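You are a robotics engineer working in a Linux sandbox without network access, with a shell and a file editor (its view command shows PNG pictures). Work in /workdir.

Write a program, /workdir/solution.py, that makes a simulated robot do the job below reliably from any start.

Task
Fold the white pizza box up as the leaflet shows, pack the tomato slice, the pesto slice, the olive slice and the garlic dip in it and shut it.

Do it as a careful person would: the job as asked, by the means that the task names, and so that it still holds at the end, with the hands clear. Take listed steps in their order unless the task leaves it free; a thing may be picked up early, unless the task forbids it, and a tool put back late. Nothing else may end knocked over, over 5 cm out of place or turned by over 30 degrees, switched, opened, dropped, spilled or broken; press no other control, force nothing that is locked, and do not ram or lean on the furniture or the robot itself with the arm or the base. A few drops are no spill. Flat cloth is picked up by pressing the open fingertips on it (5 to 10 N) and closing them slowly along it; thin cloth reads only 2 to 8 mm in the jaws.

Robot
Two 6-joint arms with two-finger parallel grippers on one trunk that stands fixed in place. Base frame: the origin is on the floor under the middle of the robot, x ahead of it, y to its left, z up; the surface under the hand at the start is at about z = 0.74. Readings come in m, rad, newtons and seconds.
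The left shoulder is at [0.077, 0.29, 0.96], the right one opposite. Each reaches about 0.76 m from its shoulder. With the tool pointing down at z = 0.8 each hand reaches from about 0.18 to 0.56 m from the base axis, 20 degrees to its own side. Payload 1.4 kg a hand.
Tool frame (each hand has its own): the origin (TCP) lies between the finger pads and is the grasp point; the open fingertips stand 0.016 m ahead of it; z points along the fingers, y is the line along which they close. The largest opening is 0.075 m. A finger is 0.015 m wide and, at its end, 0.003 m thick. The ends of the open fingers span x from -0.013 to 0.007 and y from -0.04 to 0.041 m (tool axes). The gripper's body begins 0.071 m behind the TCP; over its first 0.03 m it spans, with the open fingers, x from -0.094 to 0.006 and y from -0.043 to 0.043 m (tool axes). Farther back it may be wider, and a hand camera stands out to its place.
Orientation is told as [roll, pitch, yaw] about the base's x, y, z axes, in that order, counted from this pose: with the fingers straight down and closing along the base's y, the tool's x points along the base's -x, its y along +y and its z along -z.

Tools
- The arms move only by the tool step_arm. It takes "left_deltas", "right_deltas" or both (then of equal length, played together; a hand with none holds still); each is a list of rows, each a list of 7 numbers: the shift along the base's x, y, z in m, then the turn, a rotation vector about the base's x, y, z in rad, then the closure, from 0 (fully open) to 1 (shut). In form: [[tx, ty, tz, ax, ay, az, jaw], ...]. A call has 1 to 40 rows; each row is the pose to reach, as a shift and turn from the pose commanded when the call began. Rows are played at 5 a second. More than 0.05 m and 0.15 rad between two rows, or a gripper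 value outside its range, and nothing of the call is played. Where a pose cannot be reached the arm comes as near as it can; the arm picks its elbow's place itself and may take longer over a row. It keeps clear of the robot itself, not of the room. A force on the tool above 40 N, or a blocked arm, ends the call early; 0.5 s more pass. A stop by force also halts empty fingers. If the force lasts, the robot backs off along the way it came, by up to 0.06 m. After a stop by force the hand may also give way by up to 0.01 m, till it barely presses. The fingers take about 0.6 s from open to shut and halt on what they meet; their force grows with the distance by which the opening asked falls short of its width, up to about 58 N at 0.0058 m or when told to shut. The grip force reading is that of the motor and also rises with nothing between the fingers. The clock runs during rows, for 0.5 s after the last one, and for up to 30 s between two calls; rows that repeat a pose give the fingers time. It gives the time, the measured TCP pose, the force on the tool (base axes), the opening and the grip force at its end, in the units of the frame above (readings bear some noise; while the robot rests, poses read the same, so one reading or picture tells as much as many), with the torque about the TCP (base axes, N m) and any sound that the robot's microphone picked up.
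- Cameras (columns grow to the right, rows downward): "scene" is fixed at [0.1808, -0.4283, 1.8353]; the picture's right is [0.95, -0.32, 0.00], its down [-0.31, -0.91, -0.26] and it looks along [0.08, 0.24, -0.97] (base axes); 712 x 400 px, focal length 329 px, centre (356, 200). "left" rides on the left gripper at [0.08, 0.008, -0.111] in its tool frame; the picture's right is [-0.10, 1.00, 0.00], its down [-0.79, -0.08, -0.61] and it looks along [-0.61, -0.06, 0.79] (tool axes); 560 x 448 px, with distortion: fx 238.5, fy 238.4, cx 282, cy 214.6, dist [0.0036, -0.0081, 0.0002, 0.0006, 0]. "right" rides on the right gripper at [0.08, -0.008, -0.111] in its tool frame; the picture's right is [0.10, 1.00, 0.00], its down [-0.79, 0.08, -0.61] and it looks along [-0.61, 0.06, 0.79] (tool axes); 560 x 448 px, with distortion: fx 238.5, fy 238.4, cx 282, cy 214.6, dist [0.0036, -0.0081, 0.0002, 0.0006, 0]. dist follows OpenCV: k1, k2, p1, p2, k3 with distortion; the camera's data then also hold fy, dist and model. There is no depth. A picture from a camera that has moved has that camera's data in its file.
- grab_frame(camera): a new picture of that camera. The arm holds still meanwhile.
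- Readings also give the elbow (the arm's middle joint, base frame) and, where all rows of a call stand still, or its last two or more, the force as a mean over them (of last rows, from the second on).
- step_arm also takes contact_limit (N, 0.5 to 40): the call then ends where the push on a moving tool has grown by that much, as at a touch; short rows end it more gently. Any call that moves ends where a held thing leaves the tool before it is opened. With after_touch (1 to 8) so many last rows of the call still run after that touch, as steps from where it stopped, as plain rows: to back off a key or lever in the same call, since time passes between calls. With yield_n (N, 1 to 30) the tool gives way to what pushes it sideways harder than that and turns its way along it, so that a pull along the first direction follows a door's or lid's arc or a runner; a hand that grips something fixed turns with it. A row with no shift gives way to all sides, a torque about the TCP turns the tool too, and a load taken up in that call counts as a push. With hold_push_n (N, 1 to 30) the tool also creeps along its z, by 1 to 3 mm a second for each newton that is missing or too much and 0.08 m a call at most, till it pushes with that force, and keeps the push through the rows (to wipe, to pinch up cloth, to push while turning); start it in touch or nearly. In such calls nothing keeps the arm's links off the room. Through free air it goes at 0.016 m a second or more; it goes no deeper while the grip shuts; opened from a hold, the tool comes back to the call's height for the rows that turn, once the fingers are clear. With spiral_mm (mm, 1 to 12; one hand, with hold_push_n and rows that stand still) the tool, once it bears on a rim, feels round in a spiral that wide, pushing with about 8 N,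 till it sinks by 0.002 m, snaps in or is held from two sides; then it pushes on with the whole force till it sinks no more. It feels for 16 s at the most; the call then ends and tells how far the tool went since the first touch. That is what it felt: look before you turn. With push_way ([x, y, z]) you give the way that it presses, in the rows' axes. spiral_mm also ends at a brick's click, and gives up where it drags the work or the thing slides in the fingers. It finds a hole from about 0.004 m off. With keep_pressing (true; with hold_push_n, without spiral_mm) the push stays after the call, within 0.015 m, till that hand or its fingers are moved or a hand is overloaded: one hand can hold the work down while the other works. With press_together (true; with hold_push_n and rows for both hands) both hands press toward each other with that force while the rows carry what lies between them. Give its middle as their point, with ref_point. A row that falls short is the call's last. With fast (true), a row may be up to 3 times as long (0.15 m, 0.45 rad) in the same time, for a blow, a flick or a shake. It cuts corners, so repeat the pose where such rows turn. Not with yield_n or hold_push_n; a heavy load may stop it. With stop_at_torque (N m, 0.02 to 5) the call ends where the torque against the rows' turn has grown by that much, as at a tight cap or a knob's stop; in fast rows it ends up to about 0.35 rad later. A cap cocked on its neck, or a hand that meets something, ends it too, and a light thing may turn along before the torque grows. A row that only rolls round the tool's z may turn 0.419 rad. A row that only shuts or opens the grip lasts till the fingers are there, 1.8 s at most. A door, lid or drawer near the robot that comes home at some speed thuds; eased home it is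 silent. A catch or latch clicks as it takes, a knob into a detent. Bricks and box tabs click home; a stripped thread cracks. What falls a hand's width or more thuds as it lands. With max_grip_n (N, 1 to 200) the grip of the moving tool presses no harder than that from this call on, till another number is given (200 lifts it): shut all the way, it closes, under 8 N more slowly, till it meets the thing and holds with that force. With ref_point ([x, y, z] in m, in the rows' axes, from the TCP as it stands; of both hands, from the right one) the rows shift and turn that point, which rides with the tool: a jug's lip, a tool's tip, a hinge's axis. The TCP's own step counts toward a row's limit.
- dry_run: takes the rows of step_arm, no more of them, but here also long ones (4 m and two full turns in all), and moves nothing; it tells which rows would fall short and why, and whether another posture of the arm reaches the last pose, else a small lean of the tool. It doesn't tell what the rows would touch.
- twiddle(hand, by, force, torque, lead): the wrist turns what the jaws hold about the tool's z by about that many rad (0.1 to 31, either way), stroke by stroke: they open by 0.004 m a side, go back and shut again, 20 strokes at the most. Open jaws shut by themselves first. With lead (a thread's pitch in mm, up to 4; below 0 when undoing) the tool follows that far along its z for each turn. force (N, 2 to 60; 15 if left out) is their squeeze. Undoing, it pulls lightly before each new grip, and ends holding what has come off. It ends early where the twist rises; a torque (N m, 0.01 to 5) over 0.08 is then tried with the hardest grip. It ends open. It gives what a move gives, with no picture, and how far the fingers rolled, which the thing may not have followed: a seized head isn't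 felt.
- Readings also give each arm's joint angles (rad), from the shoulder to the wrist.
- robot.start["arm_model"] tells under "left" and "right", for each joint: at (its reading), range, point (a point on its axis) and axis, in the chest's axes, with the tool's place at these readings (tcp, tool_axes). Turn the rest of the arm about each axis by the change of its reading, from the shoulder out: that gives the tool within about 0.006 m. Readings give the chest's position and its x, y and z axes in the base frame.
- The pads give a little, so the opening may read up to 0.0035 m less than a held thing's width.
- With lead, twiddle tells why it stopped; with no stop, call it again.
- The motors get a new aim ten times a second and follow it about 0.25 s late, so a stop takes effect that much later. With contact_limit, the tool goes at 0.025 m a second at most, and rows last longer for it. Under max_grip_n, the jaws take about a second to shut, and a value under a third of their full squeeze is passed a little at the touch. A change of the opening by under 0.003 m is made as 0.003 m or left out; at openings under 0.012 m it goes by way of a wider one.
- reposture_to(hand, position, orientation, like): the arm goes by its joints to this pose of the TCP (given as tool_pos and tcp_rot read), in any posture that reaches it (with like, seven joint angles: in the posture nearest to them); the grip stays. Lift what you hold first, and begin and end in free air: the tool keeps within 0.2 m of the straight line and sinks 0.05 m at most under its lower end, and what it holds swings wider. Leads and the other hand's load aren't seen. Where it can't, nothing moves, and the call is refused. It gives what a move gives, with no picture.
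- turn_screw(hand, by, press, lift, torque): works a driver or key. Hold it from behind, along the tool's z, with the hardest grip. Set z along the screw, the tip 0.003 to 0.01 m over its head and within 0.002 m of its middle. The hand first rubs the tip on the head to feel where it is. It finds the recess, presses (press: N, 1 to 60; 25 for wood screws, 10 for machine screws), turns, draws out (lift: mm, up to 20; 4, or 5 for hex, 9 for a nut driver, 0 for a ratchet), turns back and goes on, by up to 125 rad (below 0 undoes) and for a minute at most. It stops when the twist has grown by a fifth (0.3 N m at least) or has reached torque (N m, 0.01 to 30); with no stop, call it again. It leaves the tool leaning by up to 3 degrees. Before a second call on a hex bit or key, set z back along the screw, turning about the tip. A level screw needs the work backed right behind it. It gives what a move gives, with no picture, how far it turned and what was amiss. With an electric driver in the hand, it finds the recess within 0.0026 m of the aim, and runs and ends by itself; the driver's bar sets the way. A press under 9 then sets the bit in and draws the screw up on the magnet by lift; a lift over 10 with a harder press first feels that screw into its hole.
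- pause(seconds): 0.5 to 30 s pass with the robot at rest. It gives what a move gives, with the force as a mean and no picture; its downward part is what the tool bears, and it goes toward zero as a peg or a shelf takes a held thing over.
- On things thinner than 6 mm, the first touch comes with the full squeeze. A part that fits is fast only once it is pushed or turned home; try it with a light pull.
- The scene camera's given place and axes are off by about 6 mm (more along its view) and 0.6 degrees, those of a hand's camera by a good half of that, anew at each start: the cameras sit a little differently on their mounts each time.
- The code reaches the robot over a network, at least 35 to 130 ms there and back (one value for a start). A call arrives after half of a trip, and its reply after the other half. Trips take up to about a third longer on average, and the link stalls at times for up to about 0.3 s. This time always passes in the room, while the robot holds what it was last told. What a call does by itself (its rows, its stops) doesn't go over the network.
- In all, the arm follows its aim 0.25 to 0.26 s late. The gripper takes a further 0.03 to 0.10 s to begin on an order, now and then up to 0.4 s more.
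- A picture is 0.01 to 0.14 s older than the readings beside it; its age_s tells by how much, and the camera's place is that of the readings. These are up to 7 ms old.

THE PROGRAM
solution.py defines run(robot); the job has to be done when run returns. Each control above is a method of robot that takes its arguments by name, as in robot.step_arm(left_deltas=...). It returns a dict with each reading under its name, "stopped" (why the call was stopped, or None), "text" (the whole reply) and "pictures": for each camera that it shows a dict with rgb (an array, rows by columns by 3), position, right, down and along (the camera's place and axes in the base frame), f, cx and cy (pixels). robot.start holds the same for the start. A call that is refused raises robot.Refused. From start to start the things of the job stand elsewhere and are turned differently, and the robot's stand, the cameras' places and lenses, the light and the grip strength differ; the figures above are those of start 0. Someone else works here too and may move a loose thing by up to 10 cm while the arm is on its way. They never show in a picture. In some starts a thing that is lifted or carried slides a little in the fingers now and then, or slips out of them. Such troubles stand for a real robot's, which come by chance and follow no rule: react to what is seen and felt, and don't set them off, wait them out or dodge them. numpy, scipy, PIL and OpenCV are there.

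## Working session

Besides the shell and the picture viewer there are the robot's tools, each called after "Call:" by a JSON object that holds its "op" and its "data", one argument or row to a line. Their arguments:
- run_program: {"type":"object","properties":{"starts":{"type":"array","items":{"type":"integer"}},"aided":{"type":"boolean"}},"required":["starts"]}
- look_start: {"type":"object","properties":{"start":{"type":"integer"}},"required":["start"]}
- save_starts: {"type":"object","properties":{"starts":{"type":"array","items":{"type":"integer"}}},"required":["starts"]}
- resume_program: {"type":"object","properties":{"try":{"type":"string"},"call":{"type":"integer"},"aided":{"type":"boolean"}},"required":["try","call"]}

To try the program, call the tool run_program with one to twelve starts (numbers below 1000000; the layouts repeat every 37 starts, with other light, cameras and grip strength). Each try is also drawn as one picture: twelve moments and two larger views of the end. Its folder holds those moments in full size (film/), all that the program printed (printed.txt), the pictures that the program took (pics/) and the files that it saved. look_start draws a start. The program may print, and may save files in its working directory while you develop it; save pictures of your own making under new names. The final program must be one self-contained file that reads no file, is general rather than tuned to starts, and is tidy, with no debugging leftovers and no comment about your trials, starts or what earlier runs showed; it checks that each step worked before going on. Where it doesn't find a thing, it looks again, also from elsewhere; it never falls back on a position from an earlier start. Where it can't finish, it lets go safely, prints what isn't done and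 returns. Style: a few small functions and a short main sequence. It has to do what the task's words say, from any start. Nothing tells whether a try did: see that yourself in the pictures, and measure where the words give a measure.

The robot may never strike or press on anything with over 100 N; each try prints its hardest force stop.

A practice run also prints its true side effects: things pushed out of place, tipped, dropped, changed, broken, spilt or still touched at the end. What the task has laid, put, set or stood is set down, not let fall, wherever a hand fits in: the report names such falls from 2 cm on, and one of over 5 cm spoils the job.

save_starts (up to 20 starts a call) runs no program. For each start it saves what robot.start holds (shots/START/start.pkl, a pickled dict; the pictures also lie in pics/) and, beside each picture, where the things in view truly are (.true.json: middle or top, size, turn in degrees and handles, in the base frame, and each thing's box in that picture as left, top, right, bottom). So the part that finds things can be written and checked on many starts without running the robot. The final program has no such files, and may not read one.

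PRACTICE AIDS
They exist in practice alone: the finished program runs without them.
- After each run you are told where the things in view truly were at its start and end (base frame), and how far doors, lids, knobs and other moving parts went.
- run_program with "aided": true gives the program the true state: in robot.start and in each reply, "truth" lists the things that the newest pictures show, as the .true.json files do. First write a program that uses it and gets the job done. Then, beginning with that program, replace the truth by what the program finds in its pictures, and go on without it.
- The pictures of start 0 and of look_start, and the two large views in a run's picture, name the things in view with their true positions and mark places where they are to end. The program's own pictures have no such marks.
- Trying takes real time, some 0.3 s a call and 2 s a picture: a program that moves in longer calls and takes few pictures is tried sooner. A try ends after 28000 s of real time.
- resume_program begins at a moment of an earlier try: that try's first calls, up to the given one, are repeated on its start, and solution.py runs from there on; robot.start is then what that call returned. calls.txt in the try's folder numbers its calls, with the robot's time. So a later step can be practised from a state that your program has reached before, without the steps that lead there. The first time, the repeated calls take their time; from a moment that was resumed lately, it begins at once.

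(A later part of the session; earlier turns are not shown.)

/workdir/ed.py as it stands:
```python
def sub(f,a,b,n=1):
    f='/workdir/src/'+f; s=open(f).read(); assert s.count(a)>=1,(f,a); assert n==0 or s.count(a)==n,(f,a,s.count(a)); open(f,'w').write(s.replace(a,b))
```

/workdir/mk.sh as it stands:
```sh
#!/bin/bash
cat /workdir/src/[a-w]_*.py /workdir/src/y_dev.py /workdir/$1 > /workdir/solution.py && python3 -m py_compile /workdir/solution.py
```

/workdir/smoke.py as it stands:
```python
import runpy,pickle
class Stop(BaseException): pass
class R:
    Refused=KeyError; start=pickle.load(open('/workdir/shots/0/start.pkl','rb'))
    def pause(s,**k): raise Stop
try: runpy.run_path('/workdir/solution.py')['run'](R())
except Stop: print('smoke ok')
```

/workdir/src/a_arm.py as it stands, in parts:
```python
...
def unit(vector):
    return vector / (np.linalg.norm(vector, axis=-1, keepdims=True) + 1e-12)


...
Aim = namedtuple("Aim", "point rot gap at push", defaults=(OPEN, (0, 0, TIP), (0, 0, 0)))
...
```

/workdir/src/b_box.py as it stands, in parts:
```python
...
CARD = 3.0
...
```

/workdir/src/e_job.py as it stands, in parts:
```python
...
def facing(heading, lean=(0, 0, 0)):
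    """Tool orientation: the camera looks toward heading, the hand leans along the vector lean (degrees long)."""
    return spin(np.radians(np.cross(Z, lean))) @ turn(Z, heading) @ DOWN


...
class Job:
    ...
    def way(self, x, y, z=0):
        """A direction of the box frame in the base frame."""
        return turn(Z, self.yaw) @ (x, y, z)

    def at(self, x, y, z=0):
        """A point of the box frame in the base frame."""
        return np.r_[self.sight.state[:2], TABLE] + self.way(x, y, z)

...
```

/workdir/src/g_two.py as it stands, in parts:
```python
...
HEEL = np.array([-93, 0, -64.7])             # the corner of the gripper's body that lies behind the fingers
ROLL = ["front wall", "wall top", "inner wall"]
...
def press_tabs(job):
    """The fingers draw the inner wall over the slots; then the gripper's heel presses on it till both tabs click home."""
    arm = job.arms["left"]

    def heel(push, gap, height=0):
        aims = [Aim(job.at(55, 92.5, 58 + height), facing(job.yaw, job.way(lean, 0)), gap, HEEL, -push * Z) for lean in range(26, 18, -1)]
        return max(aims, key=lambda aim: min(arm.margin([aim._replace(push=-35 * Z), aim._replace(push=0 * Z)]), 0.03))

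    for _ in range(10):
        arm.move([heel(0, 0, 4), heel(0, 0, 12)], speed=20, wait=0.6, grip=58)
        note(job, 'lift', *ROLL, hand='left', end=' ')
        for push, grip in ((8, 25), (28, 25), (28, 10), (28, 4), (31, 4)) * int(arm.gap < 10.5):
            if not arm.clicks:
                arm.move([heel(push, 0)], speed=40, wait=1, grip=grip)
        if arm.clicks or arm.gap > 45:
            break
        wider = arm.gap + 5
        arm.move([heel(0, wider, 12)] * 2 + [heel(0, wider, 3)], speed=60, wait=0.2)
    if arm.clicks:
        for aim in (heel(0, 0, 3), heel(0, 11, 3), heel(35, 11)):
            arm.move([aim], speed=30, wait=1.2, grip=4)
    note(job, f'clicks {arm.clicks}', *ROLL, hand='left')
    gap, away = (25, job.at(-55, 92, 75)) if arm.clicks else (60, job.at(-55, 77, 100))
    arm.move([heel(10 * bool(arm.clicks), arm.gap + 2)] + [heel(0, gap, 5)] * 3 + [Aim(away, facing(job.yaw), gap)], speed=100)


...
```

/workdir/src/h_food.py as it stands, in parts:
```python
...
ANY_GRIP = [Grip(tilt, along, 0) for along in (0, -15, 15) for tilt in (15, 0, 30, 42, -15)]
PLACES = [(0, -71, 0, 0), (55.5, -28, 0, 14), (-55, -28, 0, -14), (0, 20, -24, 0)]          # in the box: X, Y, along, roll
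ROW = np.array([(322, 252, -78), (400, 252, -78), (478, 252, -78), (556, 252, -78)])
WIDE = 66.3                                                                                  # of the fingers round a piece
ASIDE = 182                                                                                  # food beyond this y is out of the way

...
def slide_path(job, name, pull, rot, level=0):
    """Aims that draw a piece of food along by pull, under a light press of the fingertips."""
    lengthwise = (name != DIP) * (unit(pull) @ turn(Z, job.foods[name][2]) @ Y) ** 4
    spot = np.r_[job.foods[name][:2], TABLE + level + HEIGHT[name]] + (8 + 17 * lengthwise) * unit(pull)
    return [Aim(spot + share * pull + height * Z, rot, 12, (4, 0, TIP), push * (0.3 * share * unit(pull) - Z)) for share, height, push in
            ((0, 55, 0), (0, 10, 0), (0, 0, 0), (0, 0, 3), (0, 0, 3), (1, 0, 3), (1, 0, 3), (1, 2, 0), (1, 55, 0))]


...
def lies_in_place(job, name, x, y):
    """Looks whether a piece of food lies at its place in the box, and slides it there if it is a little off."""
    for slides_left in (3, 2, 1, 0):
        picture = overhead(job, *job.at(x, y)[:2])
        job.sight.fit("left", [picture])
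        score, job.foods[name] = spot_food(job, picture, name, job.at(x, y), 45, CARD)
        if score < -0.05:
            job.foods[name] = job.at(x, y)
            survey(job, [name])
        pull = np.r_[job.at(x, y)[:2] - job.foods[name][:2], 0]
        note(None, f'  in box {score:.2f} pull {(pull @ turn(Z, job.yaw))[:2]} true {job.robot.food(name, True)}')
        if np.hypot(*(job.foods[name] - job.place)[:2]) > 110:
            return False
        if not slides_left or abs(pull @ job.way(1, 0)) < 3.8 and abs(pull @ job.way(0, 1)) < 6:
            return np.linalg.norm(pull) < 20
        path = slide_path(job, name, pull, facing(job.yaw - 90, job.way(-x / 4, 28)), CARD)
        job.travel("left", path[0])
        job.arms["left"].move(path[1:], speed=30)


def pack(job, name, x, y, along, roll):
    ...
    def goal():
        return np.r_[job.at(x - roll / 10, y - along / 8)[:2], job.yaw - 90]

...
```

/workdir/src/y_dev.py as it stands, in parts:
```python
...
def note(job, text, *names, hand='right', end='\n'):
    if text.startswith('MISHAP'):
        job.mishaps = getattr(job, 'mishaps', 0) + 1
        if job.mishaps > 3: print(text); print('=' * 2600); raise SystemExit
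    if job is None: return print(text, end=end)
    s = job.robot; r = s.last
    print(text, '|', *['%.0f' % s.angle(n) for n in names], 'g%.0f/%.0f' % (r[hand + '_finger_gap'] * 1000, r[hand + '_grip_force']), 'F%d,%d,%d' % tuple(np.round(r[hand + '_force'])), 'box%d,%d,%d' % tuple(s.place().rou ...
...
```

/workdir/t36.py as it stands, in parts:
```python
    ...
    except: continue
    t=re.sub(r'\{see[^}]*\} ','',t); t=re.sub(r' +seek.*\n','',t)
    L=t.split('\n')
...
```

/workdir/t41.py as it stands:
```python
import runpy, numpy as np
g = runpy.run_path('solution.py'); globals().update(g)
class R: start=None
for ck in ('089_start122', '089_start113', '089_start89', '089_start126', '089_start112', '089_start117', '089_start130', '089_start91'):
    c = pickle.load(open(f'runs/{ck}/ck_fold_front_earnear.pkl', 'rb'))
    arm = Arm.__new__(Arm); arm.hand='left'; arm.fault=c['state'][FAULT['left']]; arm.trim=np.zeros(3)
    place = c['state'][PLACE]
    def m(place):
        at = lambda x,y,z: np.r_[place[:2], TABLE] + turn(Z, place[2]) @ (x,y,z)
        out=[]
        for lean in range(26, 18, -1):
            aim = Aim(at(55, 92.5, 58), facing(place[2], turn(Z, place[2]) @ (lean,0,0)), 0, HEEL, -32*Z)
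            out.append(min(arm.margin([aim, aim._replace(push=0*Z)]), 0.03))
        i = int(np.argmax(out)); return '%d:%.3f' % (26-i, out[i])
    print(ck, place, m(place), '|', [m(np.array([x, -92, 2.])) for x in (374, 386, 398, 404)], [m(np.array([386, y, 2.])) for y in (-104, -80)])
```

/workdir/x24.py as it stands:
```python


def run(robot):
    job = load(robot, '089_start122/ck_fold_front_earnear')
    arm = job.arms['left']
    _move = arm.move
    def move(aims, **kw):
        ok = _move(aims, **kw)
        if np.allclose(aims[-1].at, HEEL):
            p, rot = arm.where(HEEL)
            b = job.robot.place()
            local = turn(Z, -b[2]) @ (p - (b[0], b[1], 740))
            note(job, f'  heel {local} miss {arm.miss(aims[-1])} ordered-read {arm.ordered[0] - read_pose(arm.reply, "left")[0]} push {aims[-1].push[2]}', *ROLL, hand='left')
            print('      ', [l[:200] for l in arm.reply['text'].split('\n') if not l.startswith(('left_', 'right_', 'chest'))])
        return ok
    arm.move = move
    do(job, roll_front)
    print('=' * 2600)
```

```bash
cd /workdir && python3 - <<'EOF'
from ed import sub
sub('h_food.py', "(0, 20, -24, 0)]", "(0, 21, -24, 0)]")
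sub('h_food.py', "job.at(x - roll / 10, y - along / 8)", "job.at(x - roll / 10, y)")
sub('h_food.py', "abs(pull @ job.way(0, 1)) < 6:", "abs(pull @ job.way(0, 1)) < 4.5:")
sub('h_food.py', "path = slide_path(job, name, pull, facing(job.yaw - 90, job.way(-x / 4, 28)), CARD)", "path = slide_path(job, name, pull + LAG * unit(pull), facing(job.yaw - 90, job.way(-x / 4, 28)), CARD)")
sub('h_food.py', "ASIDE = 182 ", "LAG = 3.5                                                                                    # of a piece behind the fingers that slide it\nASIDE = 182 ")
sub('g_two.py', """        for aim in (heel(0, 0, 3), heel(0, 11, 3), heel(35, 11)):
            arm.move([aim], speed=30, wait=1.2, grip=4)
""", """        for push, gap in ((28, 0), (28, 11), (35, 11)):
            arm.move([heel(push, gap)], speed=30, wait=1.2, grip=4)
""")
EOF
./mk.sh x24.py
```

```text
(no output)
```

Call:
{"op": "resume_program", "data": {
  "try": "089_start122",
  "call": 325,
  "aided": true
}}

```text
start 122: the program ran to its end; ended at 893 s after 26 calls; force stops 0; side effects: none; picture: runs/108_start122/film.png
truly, at the start (base frame, m): white pizza box middle [0.489, -0.209, 0.741], turned -178.0 degrees; tomato slice middle [0.404, 0.312, 0.749], turned 76.0 degrees; white pizza box inside top [0.489, -0.211, 0.743], turned -178.0 degrees; pesto slice middle [0.407, 0.156, 0.749], turned -32.0 degrees; olive slice middle [0.286, -0.09, 0.749], turned -174.0 degrees; garlic dip middle [0.585, 0.104, 0.751], turned -164.0 degrees; white pizza box right front ear middle [0.366, -0.092, 0.741], turned to -0.0 degrees (shut 90.0, open 0.0); white pizza box right side middle [0.371, -0.214, 0.741], turned to 0.0 degrees (shut 90.0, open 0.0); white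 pizza box front wall middle [0.484, -0.086, 0.741], turned to -0.0 degrees (shut 90.0, open 0.0); white pizza box wall top middle [0.483, -0.056, 0.741], turned to -0.0 degrees (shut 90.0, open 0.0); white pizza box inner wall middle [0.482, -0.027, 0.741], turned to -0.0 degrees (shut 90.0, open 0.0); white pizza box right back ear middle [0.376, -0.337, 0.741], turned to 0.0 degrees (shut 90.0, open 0.0); white pizza box back wall middle [0.494, -0.333, 0.741], turned to -0.0 degrees (shut 90.0, open 0.0); white pizza box left front ear middle [0.602, -0.082, 0.741], turned to -0.0 degrees (shut 90.0, open 0.0); white pizza box left side middle [0.607, -0.205, 0.741], turned to 0.0 degrees (shut 90.0, open 0.0); white pizza box right lid wing middle [0.391, -0.458, 0.741], turned to 0.0 degrees (shut 90.0, open 0.0)
truly, at the end (base frame, m): white pizza box middle [0.398, -0.092, 0.741], turned -177.0 degrees; tomato slice middle [0.408, 0.256, 0.749], turned 11.0 degrees; white pizza box inside top [0.398, -0.094, 0.743], turned -177.0 degrees; pesto slice middle [0.563, 0.257, 0.749], turned 12.0 degrees; olive slice middle [0.484, 0.256, 0.749], turned -168.0 degrees; garlic dip middle [0.329, 0.256, 0.751], turned 178.0 degrees; white pizza box wall top middle [0.393, 0.001, 0.795], turned to 86.4 degrees (shut 90.0, open 0.0); white pizza box inner wall middle [0.394, -0.003, 0.769], turned to 92.8 degrees (shut 90.0, open 0.0); white pizza box front wall middle [0.393, 0.004, 0.768], turned to 89.5 degrees (shut 90.0, open 0.0); white pizza box left front ear middle [0.456, 0.004, 0.768], turned to 89.6 degrees (shut 90.0, open 0.0); white pizza box right front ear middle [0.331, -0.002, 0.768], turned to 89.6 degrees (shut 90.0, open 0.0); white pizza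 box left side middle [0.49, -0.088, 0.768], turned to 89.2 degrees (shut 90.0, open 0.0); white pizza box right side middle [0.306, -0.097, 0.768], turned to 89.2 degrees (shut 90.0, open 0.0); white pizza box left back ear middle [0.495, -0.211, 0.768], turned to 0.2 degrees (shut 90.0, open 0.0); white pizza box back wall middle [0.403, -0.216, 0.742], turned to 0.1 degrees (shut 90.0, open 0.0); white pizza box right back ear middle [0.305, -0.219, 0.768], turned to -12.1 degrees (shut 90.0, open 0.0)
truly, parts that move: white pizza box right front ear turns from 90 (shut) to 0 (open) degrees: -0 at the start, -0 to 90 on the way, 89.6 at the end; white pizza box right side turns from 90 (shut) to 0 (open) degrees: 0 at the start, 0 to 89.2 on the way, 89.2 at the end; white pizza box front wall turns from 90 (shut) to 0 (open) degrees: -0 at the start, -0 to 90.5 on the way, 89.5 at the end; white pizza box wall top turns from 90 (shut) to 0 (open) degrees: -0 at the start, -0 to 87.6 on the way, 86.4 at the end; white pizza box inner wall turns from 90 (shut) to 0 (open) degrees: -0 at the start, -0 to 122.1 on the way, 92.8 at the end; white pizza box right back ear turns from 90 (shut) to 0 (open) degrees: 0 at the start, -12.1 to 0 on the way, -12.1 at the end; white pizza box back wall turns from 90 (shut) to 0 (open) degrees: -0 at the start, -0 to 0.2 on the way, 0.1 at the end; white pizza box left front ear turns from 90 (shut) to 0 (open) degrees: -0 at the start, -0 to 90.7 on the way, 89.6 at the end
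================================================================================================================================================================================================================================================================================================================================================================================================================================================================================================================================================================================================================================================================================================================================================================================================================================================================================================================================================================================================================================================================================================================================================================================================================================================================================================================================================================================================================================================================================================================================================================================================================================================================================================================================================================================================================================================================================================================================================================================================================================================================================================================================================================================================================================================================================================================================================================================================================================================================================================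===================================================================================================
```

```bash
cd /workdir && sed -E 's/\{see[^}]*\} //g' runs/108_start122/printed.txt | cut -c1-200 | tail -14 | head -13
```

```text
  heel [53.6 90.7 53.9] miss [7.4 2.3 0.7] ordered-read [ -8.7   0.5 -21.3] push -28.0 | 90 60 119 g9/27 F16,1,30 box398,-93,3 
       ['time: 865.1', "left joints allow a turn about the tool's z of: [2.793, -1.396]", 'stops so far: 3, the hardest at 40 N']
[! 338  heard: click, click]   heel [52.4 89.3 50.5] miss [ 6.2  1.8 -2.6] ordered-read [ -7.5   0.6 -18.2] push -28.0 | 90 81 100 g9/9 F7,2,27 box398,-92,3 
       ['time: 866.9', "left joints allow a turn about the tool's z of: [2.793, -1.396]", 'heard: click, click', 'stops so far: 3, the hardest at 40 N']
  heel [52.6 89.  50.6] miss [ 6.4  1.4 -2.6] ordered-read [ -7.7   0.8 -18.2] push -28.0 | 90 81 99 g10/6 F7,2,26 box398,-92,3 
       ['time: 868.9', "left joints allow a turn about the tool's z of: [2.793, -1.396]", 'stops so far: 3, the hardest at 40 N']
  heel [55.4 89.3 56.5] miss [9.2 2.  3.4] ordered-read [-10.8   1.2 -22.9] push -28.0 | 90 80 99 g11/0 F0,-1,1 box398,-92,3 
       ['time: 871.7', "left joints allow a turn about the tool's z of: [2.793, -1.396]", 'stops so far: 3, the hardest at 40 N']
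  heel [51.5 89.3 45. ] miss [ 5.6  1.3 -6.9] ordered-read [ -7.5   0.5 -18.4] push -35.0 | 90 88 93 g11/0 F2,2,27 box398,-92,3 
       ['time: 873.9', "left joints allow a turn about the tool's z of: [2.793, -1.396]", 'stops so far: 3, the hardest at 40 N']
clicks 2 | 90 88 93 g11/0 F2,2,27 box398,-92,3 
-> [89, 88, 92] | 90 86 93 g75/0 F3,2,0 box398,-92,3 
== roll_front call 351 t 893
```

```bash
cd /workdir && python3 - <<'EOF'
from ed import sub
sub('g_two.py', """        for push, gap in ((28, 0), (28, 11), (35, 11)):
            arm.move([heel(push, gap)], speed=30, wait=1.2, grip=4)
""", """        for aim in (heel(0, 0, 3), heel(0, 27, 3), heel(0, 27, 3, -7), heel(35, 27, 0, -7)):
            arm.move([aim], speed=30, wait=1.2, grip=4)
""")
sub('g_two.py', """    def heel(push, gap, height=0):
        aims = [Aim(job.at(55, 92.5, 58 + height), facing(job.yaw, job.way(lean, 0)), gap, HEEL, -push * Z) for lean in range(26, 18, -1)]""",
"""    def heel(push, gap, height=0, roll=0):
        aims = [Aim(job.at(55, 92.5, 58 + height), facing(job.yaw, job.way(lean, roll)), gap, HEEL, -push * Z) for lean in range(26, 18, -1)]""")
EOF
./mk.sh x24.py
```

```text
(no output)
```

Call:
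{"op": "resume_program", "data": {
  "try": "089_start122",
  "call": 325,
  "aided": true
}}

```text
start 122: the program ran to its end; ended at 897 s after 26 calls; force stops 0; side effects: none; picture: runs/109_start122/film.png
truly, at the start (base frame, m): white pizza box middle [0.489, -0.209, 0.741], turned -178.0 degrees; tomato slice middle [0.404, 0.312, 0.749], turned 76.0 degrees; white pizza box inside top [0.489, -0.211, 0.743], turned -178.0 degrees; pesto slice middle [0.407, 0.156, 0.749], turned -32.0 degrees; olive slice middle [0.286, -0.09, 0.749], turned -174.0 degrees; garlic dip middle [0.585, 0.104, 0.751], turned -164.0 degrees; white pizza box right front ear middle [0.366, -0.092, 0.741], turned to -0.0 degrees (shut 90.0, open 0.0); white pizza box right side middle [0.371, -0.214, 0.741], turned to 0.0 degrees (shut 90.0, open 0.0); white pizza box front wall middle [0.484, -0.086, 0.741], turned to -0.0 degrees (shut 90.0, open 0.0); white pizza box wall top middle [0.483, -0.056, 0.741], turned to -0.0 degrees (shut 90.0, open 0.0); white pizza box inner wall middle [0.482, -0.027, 0.741], turned to -0.0 degrees (shut 90.0, open 0.0); white pizza box right back ear middle [0.376, -0.337, 0.741], turned to 0.0 degrees (shut 90.0, open 0.0); white pizza box back wall middle [0.494, -0.333, 0.741], turned to -0.0 degrees (shut 90.0, open 0.0); white pizza box left front ear middle [0.602, -0.082, 0.741], turned to -0.0 degrees (shut 90.0, open 0.0); white pizza box left side middle [0.607, -0.205, 0.741], turned to 0.0 degrees (shut 90.0, open 0.0); white pizza box right lid wing middle [0.391, -0.458, 0.741], turned to 0.0 degrees (shut 90.0, open 0.0)
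truly, at the end (base frame, m): white pizza box middle [0.398, -0.092, 0.741], turned -177.0 degrees; tomato slice middle [0.408, 0.256, 0.749], turned 11.0 degrees; white pizza box inside top [0.398, -0.094, 0.743], turned -177.0 degrees; pesto slice middle [0.563, 0.257, 0.749], turned 12.0 degrees; olive slice middle [0.484, 0.256, 0.749], turned -168.0 degrees; garlic dip middle [0.329, 0.256, 0.751], turned 178.0 degrees; white pizza box wall top middle [0.394, 0.001, 0.795], turned to 89.7 degrees (shut 90.0, open 0.0); white pizza box inner wall middle [0.394, -0.003, 0.768], turned to 89.6 degrees (shut 90.0, open 0.0); white pizza box front wall middle [0.394, 0.004, 0.768], turned to 89.5 degrees (shut 90.0, open 0.0); white pizza box left front ear middle [0.456, 0.004, 0.768], turned to 89.6 degrees (shut 90.0, open 0.0); white pizza box right front ear middle [0.331, -0.002, 0.768], turned to 89.6 degrees (shut 90.0, open 0.0); white pizza box left side middle [0.49, -0.088, 0.768], turned to 89.3 degrees (shut 90.0, open 0.0); white pizza box right side middle [0.306, -0.096, 0.768], turned to 89.3 degrees (shut 90.0, open 0.0); white pizza box left back ear middle [0.495, -0.211, 0.768], turned to 0.2 degrees (shut 90.0, open 0.0); white pizza box back wall middle [0.403, -0.216, 0.742], turned to 0.1 degrees (shut 90.0, open 0.0); white pizza box right back ear middle [0.305, -0.219, 0.768], turned to -12.1 degrees (shut 90.0, open 0.0)
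truly, parts that move: white pizza box right front ear turns from 90 (shut) to 0 (open) degrees: -0 at the start, -0 to 90.2 on the way, 89.6 at the end; white pizza box right side turns from 90 (shut) to 0 (open) degrees: 0 at the start, 0 to 89.3 on the way, 89.3 at the end; white pizza box front wall turns from 90 (shut) to 0 (open) degrees: -0 at the start, -0 to 90.5 on the way, 89.5 at the end; white pizza box wall top turns from 90 (shut) to 0 (open) degrees: -0 at the start, -0 to 90.1 on the way, 89.7 at the end; white pizza box inner wall turns from 90 (shut) to 0 (open) degrees: -0 at the start, -0 to 122 on the way, 89.6 at the end; white pizza box right back ear turns from 90 (shut) to 0 (open) degrees: 0 at the start, -12.1 to 0 on the way, -12.1 at the end; white pizza box back wall turns from 90 (shut) to 0 (open) degrees: -0 at the start, -0 to 0.1 on the way, 0.1 at the end; white pizza box left front ear turns from 90 (shut) to 0 (open) degrees: -0 at the start, -0 to 90.7 on the way, 89.6 at the end
====================================================================================================================================================================================================================================================================================================================================================================================================================================================================================================================================================================================================================================================================================================================================================================================================================================================================================================================================================================================================================================================================================================================================================================================================================================================================================================================================================================================================================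===============================================================================================================================================================================================================================================================================================================================================================================================================================================================================================================================================================================================================================================================================================================================================================================================================================================================================================================================================================================================================================================================================================================================================================================
```

```bash
cd /workdir && sed -E 's/\{see[^}]*\} //g' runs/109_start122/printed.txt | grep -v "^   *\['time" | cut -c1-200 | tail -10 | head -9
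```

```text
  heel [53.  90.5 53.4] miss [8.5 2.  0.2] ordered-read [ -9.9   0.4 -20. ] push -28.0 | 90 60 119 g9/28 F16,2,28 box398,-92,2 
[! 338  heard: click, click]   heel [53.6 88.4 50.7] miss [ 7.6  0.8 -2.4] ordered-read [ -9.    1.3 -17.1] push -28.0 | 90 80 100 g9/9 F8,3,26 box398,-92,3 
  heel [56.5 85.2 59. ] miss [ 9.3 -1.2 -1.8] ordered-read [-10.2   0.3   6.2] push 0.0 | 90 80 100 g9/6 F2,0,-2 box398,-92,3 
  heel [52.4 85.4 61.7] miss [ 5.1 -1.1  0.8] ordered-read [-5.4  1.3  0.3] push 0.0 | 90 79 100 g27/0 F-1,2,-1 box398,-92,3 
  heel [50.7 84.8 62.1] miss [ 3.5 -1.8  1.2] ordered-read [-3.5  1.9 -1.1] push 0.0 | 90 79 100 g27/0 F-1,1,0 box398,-92,3 
  heel [48.3 86.8 45.1] miss [ 2.5 -0.8 -6.8] ordered-read [ -3.9  -3.4 -21.2] push -35.0 | 90 90 90 g27/0 F-1,0,29 box398,-92,3 
clicks 2 | 90 90 90 g27/0 F-1,0,29 box398,-92,3 
-> [89, 88, 92] | 90 90 90 g75/0 F1,1,0 box398,-92,3 
== roll_front call 351 t 897
```

```bash
cd /workdir && python3 - <<'EOF'
from ed import sub
sub('g_two.py', """    if arm.clicks:
        for aim in (heel(0, 0, 3), heel(0, 27, 3), heel(0, 27, 3, -7), heel(35, 27, 0, -7)):
            arm.move([aim], speed=30, wait=1.2, grip=4)
    note(job, f'clicks {arm.clicks}', *ROLL, hand='left')
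    gap, away = (25, job.at(-55, 92, 75)) if arm.clicks else (60, job.at(-55, 77, 100))
    arm.move([heel(10 * bool(arm.clicks), arm.gap + 2)] + [heel(0, gap, 5)] * 3 + [Aim(away, facing(job.yaw), gap)], speed=100)
""", """    if arm.clicks:                                           # rolled inward, the heel bears right over the tabs and seats them
        for aim in (heel(0, 0, 3), heel(0, 27, 3), heel(0, 27, 3, -7), heel(35, 27, 0, -7)):
            arm.move([aim], speed=30, wait=1.2, grip=4)
        away = [heel(0, 27, 5, -7), Aim(job.at(-55, 92, 75), facing(job.yaw), 27)]
    else:
        away = [heel(0, arm.gap + 2)] + [heel(0, 60, 5)] * 3 + [Aim(job.at(-55, 77, 100), facing(job.yaw), 60)]
    note(job, f'clicks {arm.clicks}', *ROLL, hand='left')
    arm.move(away, speed=100)
""")
sub('g_two.py', """        aims = [Aim(job.at(55, 92.5, 58 + height), facing(job.yaw, job.way(lean, roll)), gap, HEEL, -push * Z) for lean in range(26, 18, -1)]""",
"""        rots = [facing(job.yaw, job.way(lean, roll)) for lean in range(26, 18, -1)]
        aims = [Aim(job.at(55, 92.5, 58 + height), rot, gap, HEEL, -push * Z) for rot in rots]""")
EOF
./mk.sh x24.py; sed -i 's/(lean,0,0)), 0, HEEL, -32\*Z/(lean,-7,0)), 0, HEEL, -35*Z/' t41.py; python3 t41.py
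```

```text
089_start122 [389.2 -97.4   2. ] 23:0.030 | ['26:0.030', '24:0.030', '22:0.030', '21:0.030'] ['23:0.030', '26:0.030']
089_start113 [392.  -92.1   0.6] 22:0.030 | ['26:0.030', '24:0.030', '22:0.030', '21:0.030'] ['23:0.030', '26:0.030']
089_start89 [ 389.6 -100.6    2.3] 23:0.030 | ['26:0.030', '24:0.030', '22:0.030', '21:0.030'] ['23:0.030', '26:0.030']
089_start126 [390.6 -98.    1.5] 22:0.030 | ['26:0.030', '24:0.030', '22:0.030', '21:0.030'] ['23:0.030', '26:0.030']
089_start112 [385.5 -94.1   1.5] 23:0.030 | ['26:0.030', '24:0.030', '22:0.030', '20:0.030'] ['22:0.030', '25:0.030']
089_start117 [389.7 -93.    2. ] 21:0.030 | ['24:0.030', '22:0.030', '20:0.030', '19:0.030'] ['20:0.030', '23:0.030']
089_start130 [389.1 -94.2   0.1] 23:0.030 | ['26:0.030', '24:0.030', '22:0.030', '21:0.030'] ['23:0.030', '26:0.030']
089_start91 [388.6 -90.6   1.3] 24:0.030 | ['26:0.030', '25:0.030', '22:0.030', '21:0.030'] ['23:0.030', '26:0.030']
```

```bash
cd /workdir && ./mk.sh x0.py && cat x0.py && python3 smoke.py; python3 t18.py "range(0,2)" 2>&1 | tail -4 | cut -c1-200
```

```text
smoke ok
                                                ^^^^^^^^^
NameError: name 'arm_balls' is not defined

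1 bring 0s; 
```

Call:
{"op": "run_program", "data": {
  "starts": [2000,2001,2002,2004,2005,2006,2008,2009,2012,2013,2016,2017],
  "aided": true
}}

```text
start 2000: the program ran to its end; ended at 1573 s after 603 calls; force stops 3, the hardest at 40 N; side effects: none; picture: runs/110_start2000/film.png
truly, at the start (base frame, m): white pizza box middle [0.484, -0.202, 0.741], turned -170.0 degrees; tomato slice middle [0.285, 0.128, 0.749], turned -71.0 degrees; white pizza box inside top [0.484, -0.204, 0.743], turned -170.0 degrees; pesto slice middle [0.27, 0.33, 0.749], turned -4.0 degrees; olive slice middle [0.465, 0.114, 0.749], turned -107.0 degrees; garlic dip middle [0.409, 0.288, 0.751], turned -3.0 degrees; white pizza box right front ear middle [0.347, -0.101, 0.741], turned to -0.0 degrees (shut 90.0, open 0.0); white pizza box inner wall middle [0.454, -0.022, 0.741], turned to -0.0 degrees (shut 90.0, open 0.0); white pizza box wall top middle [0.459, -0.051, 0.741], turned to -0.0 degrees (shut 90.0, open 0.0); white pizza box front wall middle [0.464, -0.08, 0.741], turned to -0.0 degrees (shut 90.0, open 0.0); white pizza box right side middle [0.368, -0.222, 0.741], turned to 0.0 degrees (shut 90.0, open 0.0); white pizza box left front ear middle [0.58, -0.061, 0.741], turned to -0.0 degrees (shut 90.0, open 0.0); white pizza box right back ear middle [0.388, -0.342, 0.741], turned to 0.0 degrees (shut 90.0, open 0.0); white pizza box left side middle [0.601, -0.182, 0.741], turned to 0.0 degrees (shut 90.0, open 0.0); white pizza box back wall middle [0.505, -0.323, 0.741], turned to -0.0 degrees (shut 90.0, open 0.0)
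truly, at the end (base frame, m): white pizza box middle [0.401, -0.086, 0.741], turned -178.0 degrees; tomato slice middle [0.455, -0.111, 0.752], turned -177.0 degrees; white pizza box inside top [0.401, -0.087, 0.743], turned -178.0 degrees; pesto slice middle [0.345, -0.116, 0.752], turned 4.0 degrees; olive slice middle [0.401, -0.066, 0.752], turned -177.0 degrees; garlic dip middle [0.402, -0.155, 0.754], turned -47.0 degrees; white pizza box right back ear middle [0.342, -0.182, 0.768], turned to 89.5 degrees (shut 90.0, open 0.0); white pizza box back wall middle [0.405, -0.183, 0.768], turned to 87.6 degrees (shut 90.0, open 0.0); white pizza box left back ear middle [0.467, -0.176, 0.768], turned to 89.7 degrees (shut 90.0, open 0.0); white pizza box right lid wing middle [0.314, -0.092, 0.775], turned to 91.7 degrees (shut 90.0, open 0.0); white pizza box lid middle [0.401, -0.093, 0.796], turned to 91.3 degrees (shut 90.0, open 0.0); white pizza box right side middle [0.309, -0.089, 0.768], turned to 89.5 degrees (shut 90.0, open 0.0); white pizza box wall top middle [0.397, 0.008, 0.795], turned to 87.4 degrees (shut 90.0, open 0.0); white pizza box right front ear middle [0.334, 0.005, 0.768], turned to 89.6 degrees (shut 90.0, open 0.0); white pizza box front wall middle [0.397, 0.011, 0.768], turned to 89.5 degrees (shut 90.0, open 0.0); white pizza box inner wall middle [0.397, 0.004, 0.769], turned to 91.8 degrees (shut 90.0, open 0.0)
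truly, parts that move: white pizza box right front ear turns from 90 (shut) to 0 (open) degrees: -0 at the start, -28.1 to 148.3 on the way, 89.6 at the end; white pizza box inner wall turns from 90 (shut) to 0 (open) degrees: -0 at the start, -0 to 125.9 on the way, 91.8 at the end; white pizza box wall top turns from 90 (shut) to 0 (open) degrees: -0 at the start, -0.1 to 89.6 on the way, 87.4 at the end; white pizza box front wall turns from 90 (shut) to 0 (open) degrees: -0 at the start, -0.1 to 90.6 on the way, 89.5 at the end; white pizza box right side turns from 90 (shut) to 0 (open) degrees: 0 at the start, 0 to 148.4 on the way, 89.5 at the end; white pizza box left front ear turns from 90 (shut) to 0 (open) degrees: -0 at the start, -13.1 to 146.8 on the way, 89.6 at the end; white pizza box right back ear turns from 90 (shut) to 0 (open) degrees: 0 at the start, -28.6 to 151.3 on the way, 89.5 at the end; white pizza box left side turns from 90 (shut) to 0 (open) degrees: 0 at the start, 0 to 142.4 on the way, 89.5 at the end
=================================================================================================================================================================================================================================================================================================================================================================================================================================================================================================================================================================================================================================================================================================================================================================================================================================================================================================================================================================================================================================================================================================================================================================================================================================================================================================================================================================================================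==================================================================================================================================================================================================================================================================================================================================================================================================================================================================================================================================================================================================================================================================================================================================================================================================================================================================================================================================================================================================================================================================================================================================================================================================

start 2001: the program ran to its end; ended at 1473 s after 573 calls; force stops 0; side effects: none; picture: runs/110_start2001/film.png
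truly, at the start (base frame, m): white pizza box middle [0.371, -0.167, 0.741], turned 173.0 degrees; tomato slice middle [0.384, 0.117, 0.749], turned 44.0 degrees; white pizza box inside top [0.371, -0.169, 0.743], turned 173.0 degrees; pesto slice middle [0.499, 0.233, 0.749], turned 179.0 degrees; olive slice middle [0.355, 0.332, 0.749], turned -27.0 degrees; garlic dip middle [0.623, 0.24, 0.751], turned -133.0 degrees; white pizza box right front ear middle [0.268, -0.032, 0.741], turned to -0.0 degrees (shut 90.0, open 0.0); white pizza box front wall middle [0.386, -0.045, 0.741], turned to -0.0 degrees (shut 90.0, open 0.0); white pizza box right side middle [0.254, -0.153, 0.741], turned to -0.0 degrees (shut 90.0, open 0.0); white pizza box wall top middle [0.389, -0.015, 0.741], turned to -0.0 degrees (shut 90.0, open 0.0); white pizza box inner wall middle [0.393, 0.014, 0.741], turned to -0.0 degrees (shut 90.0, open 0.0); white pizza box left front ear middle [0.503, -0.06, 0.741], turned to -0.0 degrees (shut 90.0, open 0.0); white pizza box left side middle [0.489, -0.181, 0.741], turned to 0.0 degrees (shut 90.0, open 0.0); white pizza box right back ear middle [0.24, -0.275, 0.741], turned to 0.0 degrees (shut 90.0, open 0.0); white pizza box back wall middle [0.357, -0.29, 0.741], turned to -0.0 degrees (shut 90.0, open 0.0); white pizza box left back ear middle [0.474, -0.303, 0.741], turned to 0.0 degrees (shut 90.0, open 0.0)
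truly, at the end (base frame, m): white pizza box middle [0.391, -0.093, 0.741], turned -180.0 degrees; tomato slice middle [0.444, -0.124, 0.752], turned 1.0 degrees; white pizza box inside top [0.391, -0.095, 0.743], turned -180.0 degrees; pesto slice middle [0.337, -0.121, 0.752], turned -179.0 degrees; olive slice middle [0.391, -0.075, 0.752], turned -180.0 degrees; garlic dip middle [0.39, -0.162, 0.754], turned -164.0 degrees; white pizza box right back ear middle [0.33, -0.187, 0.768], turned to 90.0 degrees (shut 90.0, open 0.0); white pizza box back wall middle [0.392, -0.189, 0.768], turned to 90.4 degrees (shut 90.0, open 0.0); white pizza box left back ear middle [0.454, -0.186, 0.768], turned to 90.0 degrees (shut 90.0, open 0.0); white pizza box right lid wing middle [0.304, -0.095, 0.77], turned to 88.0 degrees (shut 90.0, open 0.0); white pizza box lid middle [0.391, -0.098, 0.791], turned to 91.6 degrees (shut 90.0, open 0.0); white pizza box right side middle [0.3, -0.094, 0.768], turned to 89.5 degrees (shut 90.0, open 0.0); white pizza box wall top middle [0.391, 0.001, 0.795], turned to 88.1 degrees (shut 90.0, open 0.0); white pizza box right front ear middle [0.328, 0.0, 0.768], turned to 89.6 degrees (shut 90.0, open 0.0); white pizza box front wall middle [0.391, 0.004, 0.768], turned to 89.5 degrees (shut 90.0, open 0.0); white pizza box inner wall middle [0.391, -0.003, 0.769], turned to 91.1 degrees (shut 90.0, open 0.0)
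truly, parts that move: white pizza box right front ear turns from 90 (shut) to 0 (open) degrees: -0 at the start, -4.9 to 147.4 on the way, 89.6 at the end; white pizza box front wall turns from 90 (shut) to 0 (open) degrees: -0 at the start, -0.2 to 90.6 on the way, 89.5 at the end; white pizza box right side turns from 90 (shut) to 0 (open) degrees: -0 at the start, -0 to 138 on the way, 89.5 at the end; white pizza box wall top turns from 90 (shut) to 0 (open) degrees: -0 at the start, -0 to 89.5 on the way, 88.1 at the end; white pizza box inner wall turns from 90 (shut) to 0 (open) degrees: -0 at the start, -0 to 123.2 on the way, 91.1 at the end; white pizza box left front ear turns from 90 (shut) to 0 (open) degrees: -0 at the start, -12.4 to 146 on the way, 89.6 at the end; white pizza box left side turns from 90 (shut) to 0 (open) degrees: 0 at the start, 0 to 142.1 on the way, 89.5 at the end; white pizza box right back ear turns from 90 (shut) to 0 (open) degrees: 0 at the start, -5.1 to 156.8 on the way, 90 at the end
=========================================================================================================================================================================================================================================================================================================================================================================================================================================================================================================================================================================================================================================================================================================================================================================================================================================================================================================================================================================================================================================================================================================================================================================================================================================================================================================================================================================================================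==========================================================================================================================================================================================================================================================================================================================================================================================================================================================================================================================================================================================================================================================================================================================================================================================================================================================================================================================================================================================================================================================================================================================================================================================

start 2002: the program ran to its end; ended at 1586 s after 622 calls; force stops 2, the hardest at 40 N; side effects: none; picture: runs/110_start2002/film.png
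truly, at the start (base frame, m): white pizza box middle [0.393, -0.185, 0.741], turned -149.0 degrees; tomato slice middle [0.492, 0.042, 0.749], turned -101.0 degrees; white pizza box inside top [0.394, -0.187, 0.743], turned -149.0 degrees; pesto slice middle [0.406, 0.303, 0.749], turned -42.0 degrees; olive slice middle [0.609, 0.149, 0.749], turned -101.0 degrees; garlic dip middle [0.36, 0.176, 0.751], turned 168.0 degrees; white pizza box front wall middle [0.33, -0.079, 0.741], turned to -0.0 degrees (shut 90.0, open 0.0); white pizza box right front ear middle [0.229, -0.14, 0.741], turned to -0.0 degrees (shut 90.0, open 0.0); white pizza box wall top middle [0.315, -0.054, 0.741], turned to -0.0 degrees (shut 90.0, open 0.0); white pizza box inner wall middle [0.3, -0.028, 0.741], turned to 0.0 degrees (shut 90.0, open 0.0); white pizza box right side middle [0.291, -0.246, 0.741], turned to 0.0 degrees (shut 90.0, open 0.0); white pizza box left front ear middle [0.432, -0.02, 0.741], turned to -0.0 degrees (shut 90.0, open 0.0); white pizza box left side middle [0.495, -0.125, 0.741], turned to 0.0 degrees (shut 90.0, open 0.0); white pizza box back wall middle [0.456, -0.292, 0.741], turned to -0.0 degrees (shut 90.0, open 0.0); white pizza box right back ear middle [0.354, -0.351, 0.741], turned to 0.0 degrees (shut 90.0, open 0.0); white pizza box left back ear middle [0.557, -0.231, 0.741], turned to 0.0 degrees (shut 90.0, open 0.0)
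truly, at the end (base frame, m): white pizza box middle [0.394, -0.092, 0.741], turned -179.0 degrees; tomato slice middle [0.451, -0.117, 0.752], turned -178.0 degrees; white pizza box inside top [0.395, -0.094, 0.743], turned -179.0 degrees; pesto slice middle [0.34, -0.119, 0.752], turned -178.0 degrees; olive slice middle [0.393, -0.07, 0.752], turned -178.0 degrees; garlic dip middle [0.399, -0.161, 0.754], turned 121.0 degrees; white pizza box right back ear middle [0.335, -0.187, 0.768], turned to 89.5 degrees (shut 90.0, open 0.0); white pizza box back wall middle [0.397, -0.189, 0.768], turned to 87.8 degrees (shut 90.0, open 0.0); white pizza box left back ear middle [0.459, -0.183, 0.768], turned to 91.4 degrees (shut 90.0, open 0.0); white pizza box right lid wing middle [0.308, -0.097, 0.774], turned to 91.0 degrees (shut 90.0, open 0.0); white pizza box lid middle [0.395, -0.099, 0.795], turned to 91.6 degrees (shut 90.0, open 0.0); white pizza box right side middle [0.303, -0.094, 0.768], turned to 89.5 degrees (shut 90.0, open 0.0); white pizza box wall top middle [0.392, 0.002, 0.795], turned to 83.5 degrees (shut 90.0, open 0.0); white pizza box right front ear middle [0.33, 0.0, 0.768], turned to 89.6 degrees (shut 90.0, open 0.0); white pizza box front wall middle [0.392, 0.005, 0.768], turned to 89.5 degrees (shut 90.0, open 0.0); white pizza box inner wall middle [0.392, -0.002, 0.769], turned to 95.7 degrees (shut 90.0, open 0.0)
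truly, parts that move: white pizza box front wall turns from 90 (shut) to 0 (open) degrees: -0 at the start, -0.1 to 90.6 on the way, 89.5 at the end; white pizza box right front ear turns from 90 (shut) to 0 (open) degrees: -0 at the start, -28.2 to 141.6 on the way, 89.6 at the end; white pizza box wall top turns from 90 (shut) to 0 (open) degrees: -0 at the start, -0.1 to 84.5 on the way, 83.5 at the end; white pizza box inner wall turns from 90 (shut) to 0 (open) degrees: 0 at the start, -0.1 to 128.9 on the way, 95.7 at the end; white pizza box right side turns from 90 (shut) to 0 (open) degrees: 0 at the start, 0 to 148.4 on the way, 89.5 at the end; white pizza box left front ear turns from 90 (shut) to 0 (open) degrees: -0 at the start, -14 to 149.6 on the way, 89.6 at the end; white pizza box left side turns from 90 (shut) to 0 (open) degrees: 0 at the start, 0 to 142.8 on the way, 89.5 at the end; white pizza box back wall turns from 90 (shut) to 0 (open) degrees: -0 at the start, -0.3 to 87.8 on the way, 87.8 at the end
========================================================================================================================================================================================================================================================================================================================================================================================================================================================================================================================================================================================================================================================================================================================================================================================================================================================================================================================================================================================================================================================================================================================================================================================================================================================================================================================================================================================================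===========================================================================================================================================================================================================================================================================================================================================================================================================================================================================================================================================================================================================================================================================================================================================================================================================================================================================================================================================================================================================================================================================================================================================================================================

start 2004: the program ran to its end; ended at 1616 s after 646 calls; force stops 1, the hardest at 40 N; side effects: none; picture: runs/110_start2004/film.png
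truly, at the start (base frame, m): white pizza box middle [0.388, -0.128, 0.741], turned -154.0 degrees; tomato slice middle [0.269, 0.141, 0.749], turned -174.0 degrees; white pizza box inside top [0.388, -0.129, 0.743], turned -154.0 degrees; pesto slice middle [0.26, 0.364, 0.749], turned -144.0 degrees; olive slice middle [0.568, 0.151, 0.749], turned -164.0 degrees; garlic dip middle [0.41, 0.23, 0.751], turned 164.0 degrees; white pizza box right front ear middle [0.228, -0.068, 0.741], turned to -0.0 degrees (shut 90.0, open 0.0); white pizza box front wall middle [0.334, -0.017, 0.741], turned to -0.0 degrees (shut 90.0, open 0.0); white pizza box wall top middle [0.322, 0.01, 0.741], turned to -0.0 degrees (shut 90.0, open 0.0); white pizza box inner wall middle [0.309, 0.037, 0.741], turned to -0.0 degrees (shut 90.0, open 0.0); white pizza box right side middle [0.281, -0.179, 0.741], turned to 0.0 degrees (shut 90.0, open 0.0); white pizza box left front ear middle [0.441, 0.034, 0.741], turned to -0.0 degrees (shut 90.0, open 0.0); white pizza box left side middle [0.494, -0.077, 0.741], turned to 0.0 degrees (shut 90.0, open 0.0); white pizza box right back ear middle [0.334, -0.289, 0.741], turned to 0.0 degrees (shut 90.0, open 0.0); white pizza box back wall middle [0.441, -0.239, 0.741], turned to -0.0 degrees (shut 90.0, open 0.0); white pizza box left back ear middle [0.547, -0.187, 0.741], turned to 0.0 degrees (shut 90.0, open 0.0)
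truly, at the end (base frame, m): white pizza box middle [0.386, -0.086, 0.741], turned -178.0 degrees; tomato slice middle [0.443, -0.114, 0.752], turned -177.0 degrees; white pizza box inside top [0.386, -0.088, 0.743], turned -178.0 degrees; pesto slice middle [0.334, -0.115, 0.752], turned -177.0 degrees; olive slice middle [0.385, -0.065, 0.752], turned -178.0 degrees; garlic dip middle [0.388, -0.156, 0.754], turned 118.0 degrees; white pizza box right back ear middle [0.327, -0.182, 0.768], turned to 89.6 degrees (shut 90.0, open 0.0); white pizza box back wall middle [0.39, -0.184, 0.768], turned to 87.5 degrees (shut 90.0, open 0.0); white pizza box left back ear middle [0.452, -0.177, 0.768], turned to 89.7 degrees (shut 90.0, open 0.0); white pizza box right lid wing middle [0.299, -0.093, 0.775], turned to 89.1 degrees (shut 90.0, open 0.0); white pizza box lid middle [0.386, -0.093, 0.796], turned to 91.3 degrees (shut 90.0, open 0.0); white pizza box right side middle [0.294, -0.09, 0.768], turned to 89.5 degrees (shut 90.0, open 0.0); white pizza box wall top middle [0.383, 0.007, 0.795], turned to 88.1 degrees (shut 90.0, open 0.0); white pizza box right front ear middle [0.32, 0.005, 0.768], turned to 89.6 degrees (shut 90.0, open 0.0); white pizza box front wall middle [0.382, 0.011, 0.768], turned to 89.5 degrees (shut 90.0, open 0.0); white pizza box inner wall middle [0.383, 0.004, 0.769], turned to 91.1 degrees (shut 90.0, open 0.0)
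truly, parts that move: white pizza box right front ear turns from 90 (shut) to 0 (open) degrees: -0 at the start, -28.9 to 145.1 on the way, 89.6 at the end; white pizza box front wall turns from 90 (shut) to 0 (open) degrees: -0 at the start, -0.1 to 90.5 on the way, 89.5 at the end; white pizza box wall top turns from 90 (shut) to 0 (open) degrees: -0 at the start, -0.1 to 90.3 on the way, 88.1 at the end; white pizza box inner wall turns from 90 (shut) to 0 (open) degrees: -0 at the start, -0.1 to 122.3 on the way, 91.1 at the end; white pizza box right side turns from 90 (shut) to 0 (open) degrees: 0 at the start, 0 to 148.6 on the way, 89.5 at the end; white pizza box left front ear turns from 90 (shut) to 0 (open) degrees: -0 at the start, -10.3 to 150.3 on the way, 89.6 at the end; white pizza box left side turns from 90 (shut) to 0 (open) degrees: 0 at the start, 0 to 141 on the way, 89.5 at the end; white pizza box right back ear turns from 90 (shut) to 0 (open) degrees: 0 at the start, -29.4 to 151.1 on the way, 89.6 at the end
=================================================================================================================================================================================================================================================================================================================================================================================================================================================================================================================================================================================================================================================================================================================================================================================================================================================================================================================================================================================================================================================================================================================================================================================================================================================================================================================================================================================================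==================================================================================================================================================================================================================================================================================================================================================================================================================================================================================================================================================================================================================================================================================================================================================================================================================================================================================================================================================================================================================================================================================================================================================================================================

start 2005: the program ran to its end; ended at 1612 s after 641 calls; force stops 1, the hardest at 40 N; side effects: none; picture: runs/110_start2005/film.png
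truly, at the start (base frame, m): white pizza box middle [0.476, -0.342, 0.741], turned 174.0 degrees; tomato slice middle [0.375, 0.003, 0.749], turned -10.0 degrees; white pizza box inside top [0.476, -0.344, 0.743], turned 174.0 degrees; pesto slice middle [0.335, 0.165, 0.749], turned 8.0 degrees; olive slice middle [0.501, -0.019, 0.749], turned -14.0 degrees; garlic dip middle [0.255, -0.034, 0.751], turned 45.0 degrees; white pizza box right front ear middle [0.371, -0.208, 0.741], turned to -0.0 degrees (shut 90.0, open 0.0); white pizza box right side middle [0.359, -0.33, 0.741], turned to 0.0 degrees (shut 90.0, open 0.0); white pizza box front wall middle [0.488, -0.219, 0.741], turned to -0.0 degrees (shut 90.0, open 0.0); white pizza box wall top middle [0.491, -0.19, 0.741], turned to -0.0 degrees (shut 90.0, open 0.0); white pizza box inner wall middle [0.494, -0.16, 0.741], turned to -0.0 degrees (shut 90.0, open 0.0); white pizza box right back ear middle [0.347, -0.452, 0.741], turned to 0.0 degrees (shut 90.0, open 0.0); white pizza box back wall middle [0.464, -0.465, 0.741], turned to -0.0 degrees (shut 90.0, open 0.0); white pizza box left front ear middle [0.606, -0.232, 0.741], turned to -0.0 degrees (shut 90.0, open 0.0); white pizza box left side middle [0.594, -0.354, 0.741], turned to 0.0 degrees (shut 90.0, open 0.0); white pizza box right lid wing middle [0.345, -0.575, 0.741], turned to 0.0 degrees (shut 90.0, open 0.0)
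truly, at the end (base frame, m): white pizza box middle [0.373, -0.091, 0.741], turned -179.0 degrees; tomato slice middle [0.426, -0.115, 0.752], turned 1.0 degrees; white pizza box inside top [0.373, -0.093, 0.743], turned -179.0 degrees; pesto slice middle [0.317, -0.123, 0.752], turned 1.0 degrees; olive slice middle [0.371, -0.07, 0.752], turned 1.0 degrees; garlic dip middle [0.373, -0.158, 0.754], turned 28.0 degrees; white pizza box right back ear middle [0.312, -0.185, 0.768], turned to 90.0 degrees (shut 90.0, open 0.0); white pizza box back wall middle [0.374, -0.188, 0.768], turned to 90.4 degrees (shut 90.0, open 0.0); white pizza box left back ear middle [0.437, -0.183, 0.768], turned to 91.2 degrees (shut 90.0, open 0.0); white pizza box right lid wing middle [0.286, -0.094, 0.77], turned to 88.0 degrees (shut 90.0, open 0.0); white pizza box lid middle [0.373, -0.096, 0.791], turned to 91.6 degrees (shut 90.0, open 0.0); white pizza box right side middle [0.282, -0.092, 0.768], turned to 89.5 degrees (shut 90.0, open 0.0); white pizza box wall top middle [0.372, 0.002, 0.795], turned to 86.8 degrees (shut 90.0, open 0.0); white pizza box right front ear middle [0.31, 0.001, 0.768], turned to 89.6 degrees (shut 90.0, open 0.0); white pizza box front wall middle [0.372, 0.005, 0.768], turned to 89.5 degrees (shut 90.0, open 0.0); white pizza box inner wall middle [0.372, -0.002, 0.769], turned to 92.5 degrees (shut 90.0, open 0.0)
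truly, parts that move: white pizza box right front ear turns from 90 (shut) to 0 (open) degrees: -0 at the start, -27.4 to 144.4 on the way, 89.6 at the end; white pizza box right side turns from 90 (shut) to 0 (open) degrees: 0 at the start, 0 to 147.7 on the way, 89.5 at the end; white pizza box front wall turns from 90 (shut) to 0 (open) degrees: -0 at the start, -0.2 to 90.6 on the way, 89.5 at the end; white pizza box wall top turns from 90 (shut) to 0 (open) degrees: -0 at the start, -0.1 to 88.1 on the way, 86.8 at the end; white pizza box inner wall turns from 90 (shut) to 0 (open) degrees: -0 at the start, -0 to 125.9 on the way, 92.5 at the end; white pizza box right back ear turns from 90 (shut) to 0 (open) degrees: 0 at the start, -27.8 to 154 on the way, 90 at the end; white pizza box back wall turns from 90 (shut) to 0 (open) degrees: -0 at the start, -0.2 to 90.4 on the way, 90.4 at the end; white pizza box left front ear turns from 90 (shut) to 0 (open) degrees: -0 at the start, -9.2 to 150 on the way, 89.6 at the end
=====================================================================================================================================================================================================================================================================================================================================================================================================================================================================================================================================================================================================================================================================================================================================================================================================================================================================================================================================================================================================================================================================================================================================================================================================================================================================================================================================================================================================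==============================================================================================================================================================================================================================================================================================================================================================================================================================================================================================================================================================================================================================================================================================================================================================================================================================================================================================================================================================================================================================================================================================================================================================================================

start 2006: the program ran to its end; ended at 1497 s after 582 calls; force stops 0; side effects: none; picture: runs/110_start2006/film.png
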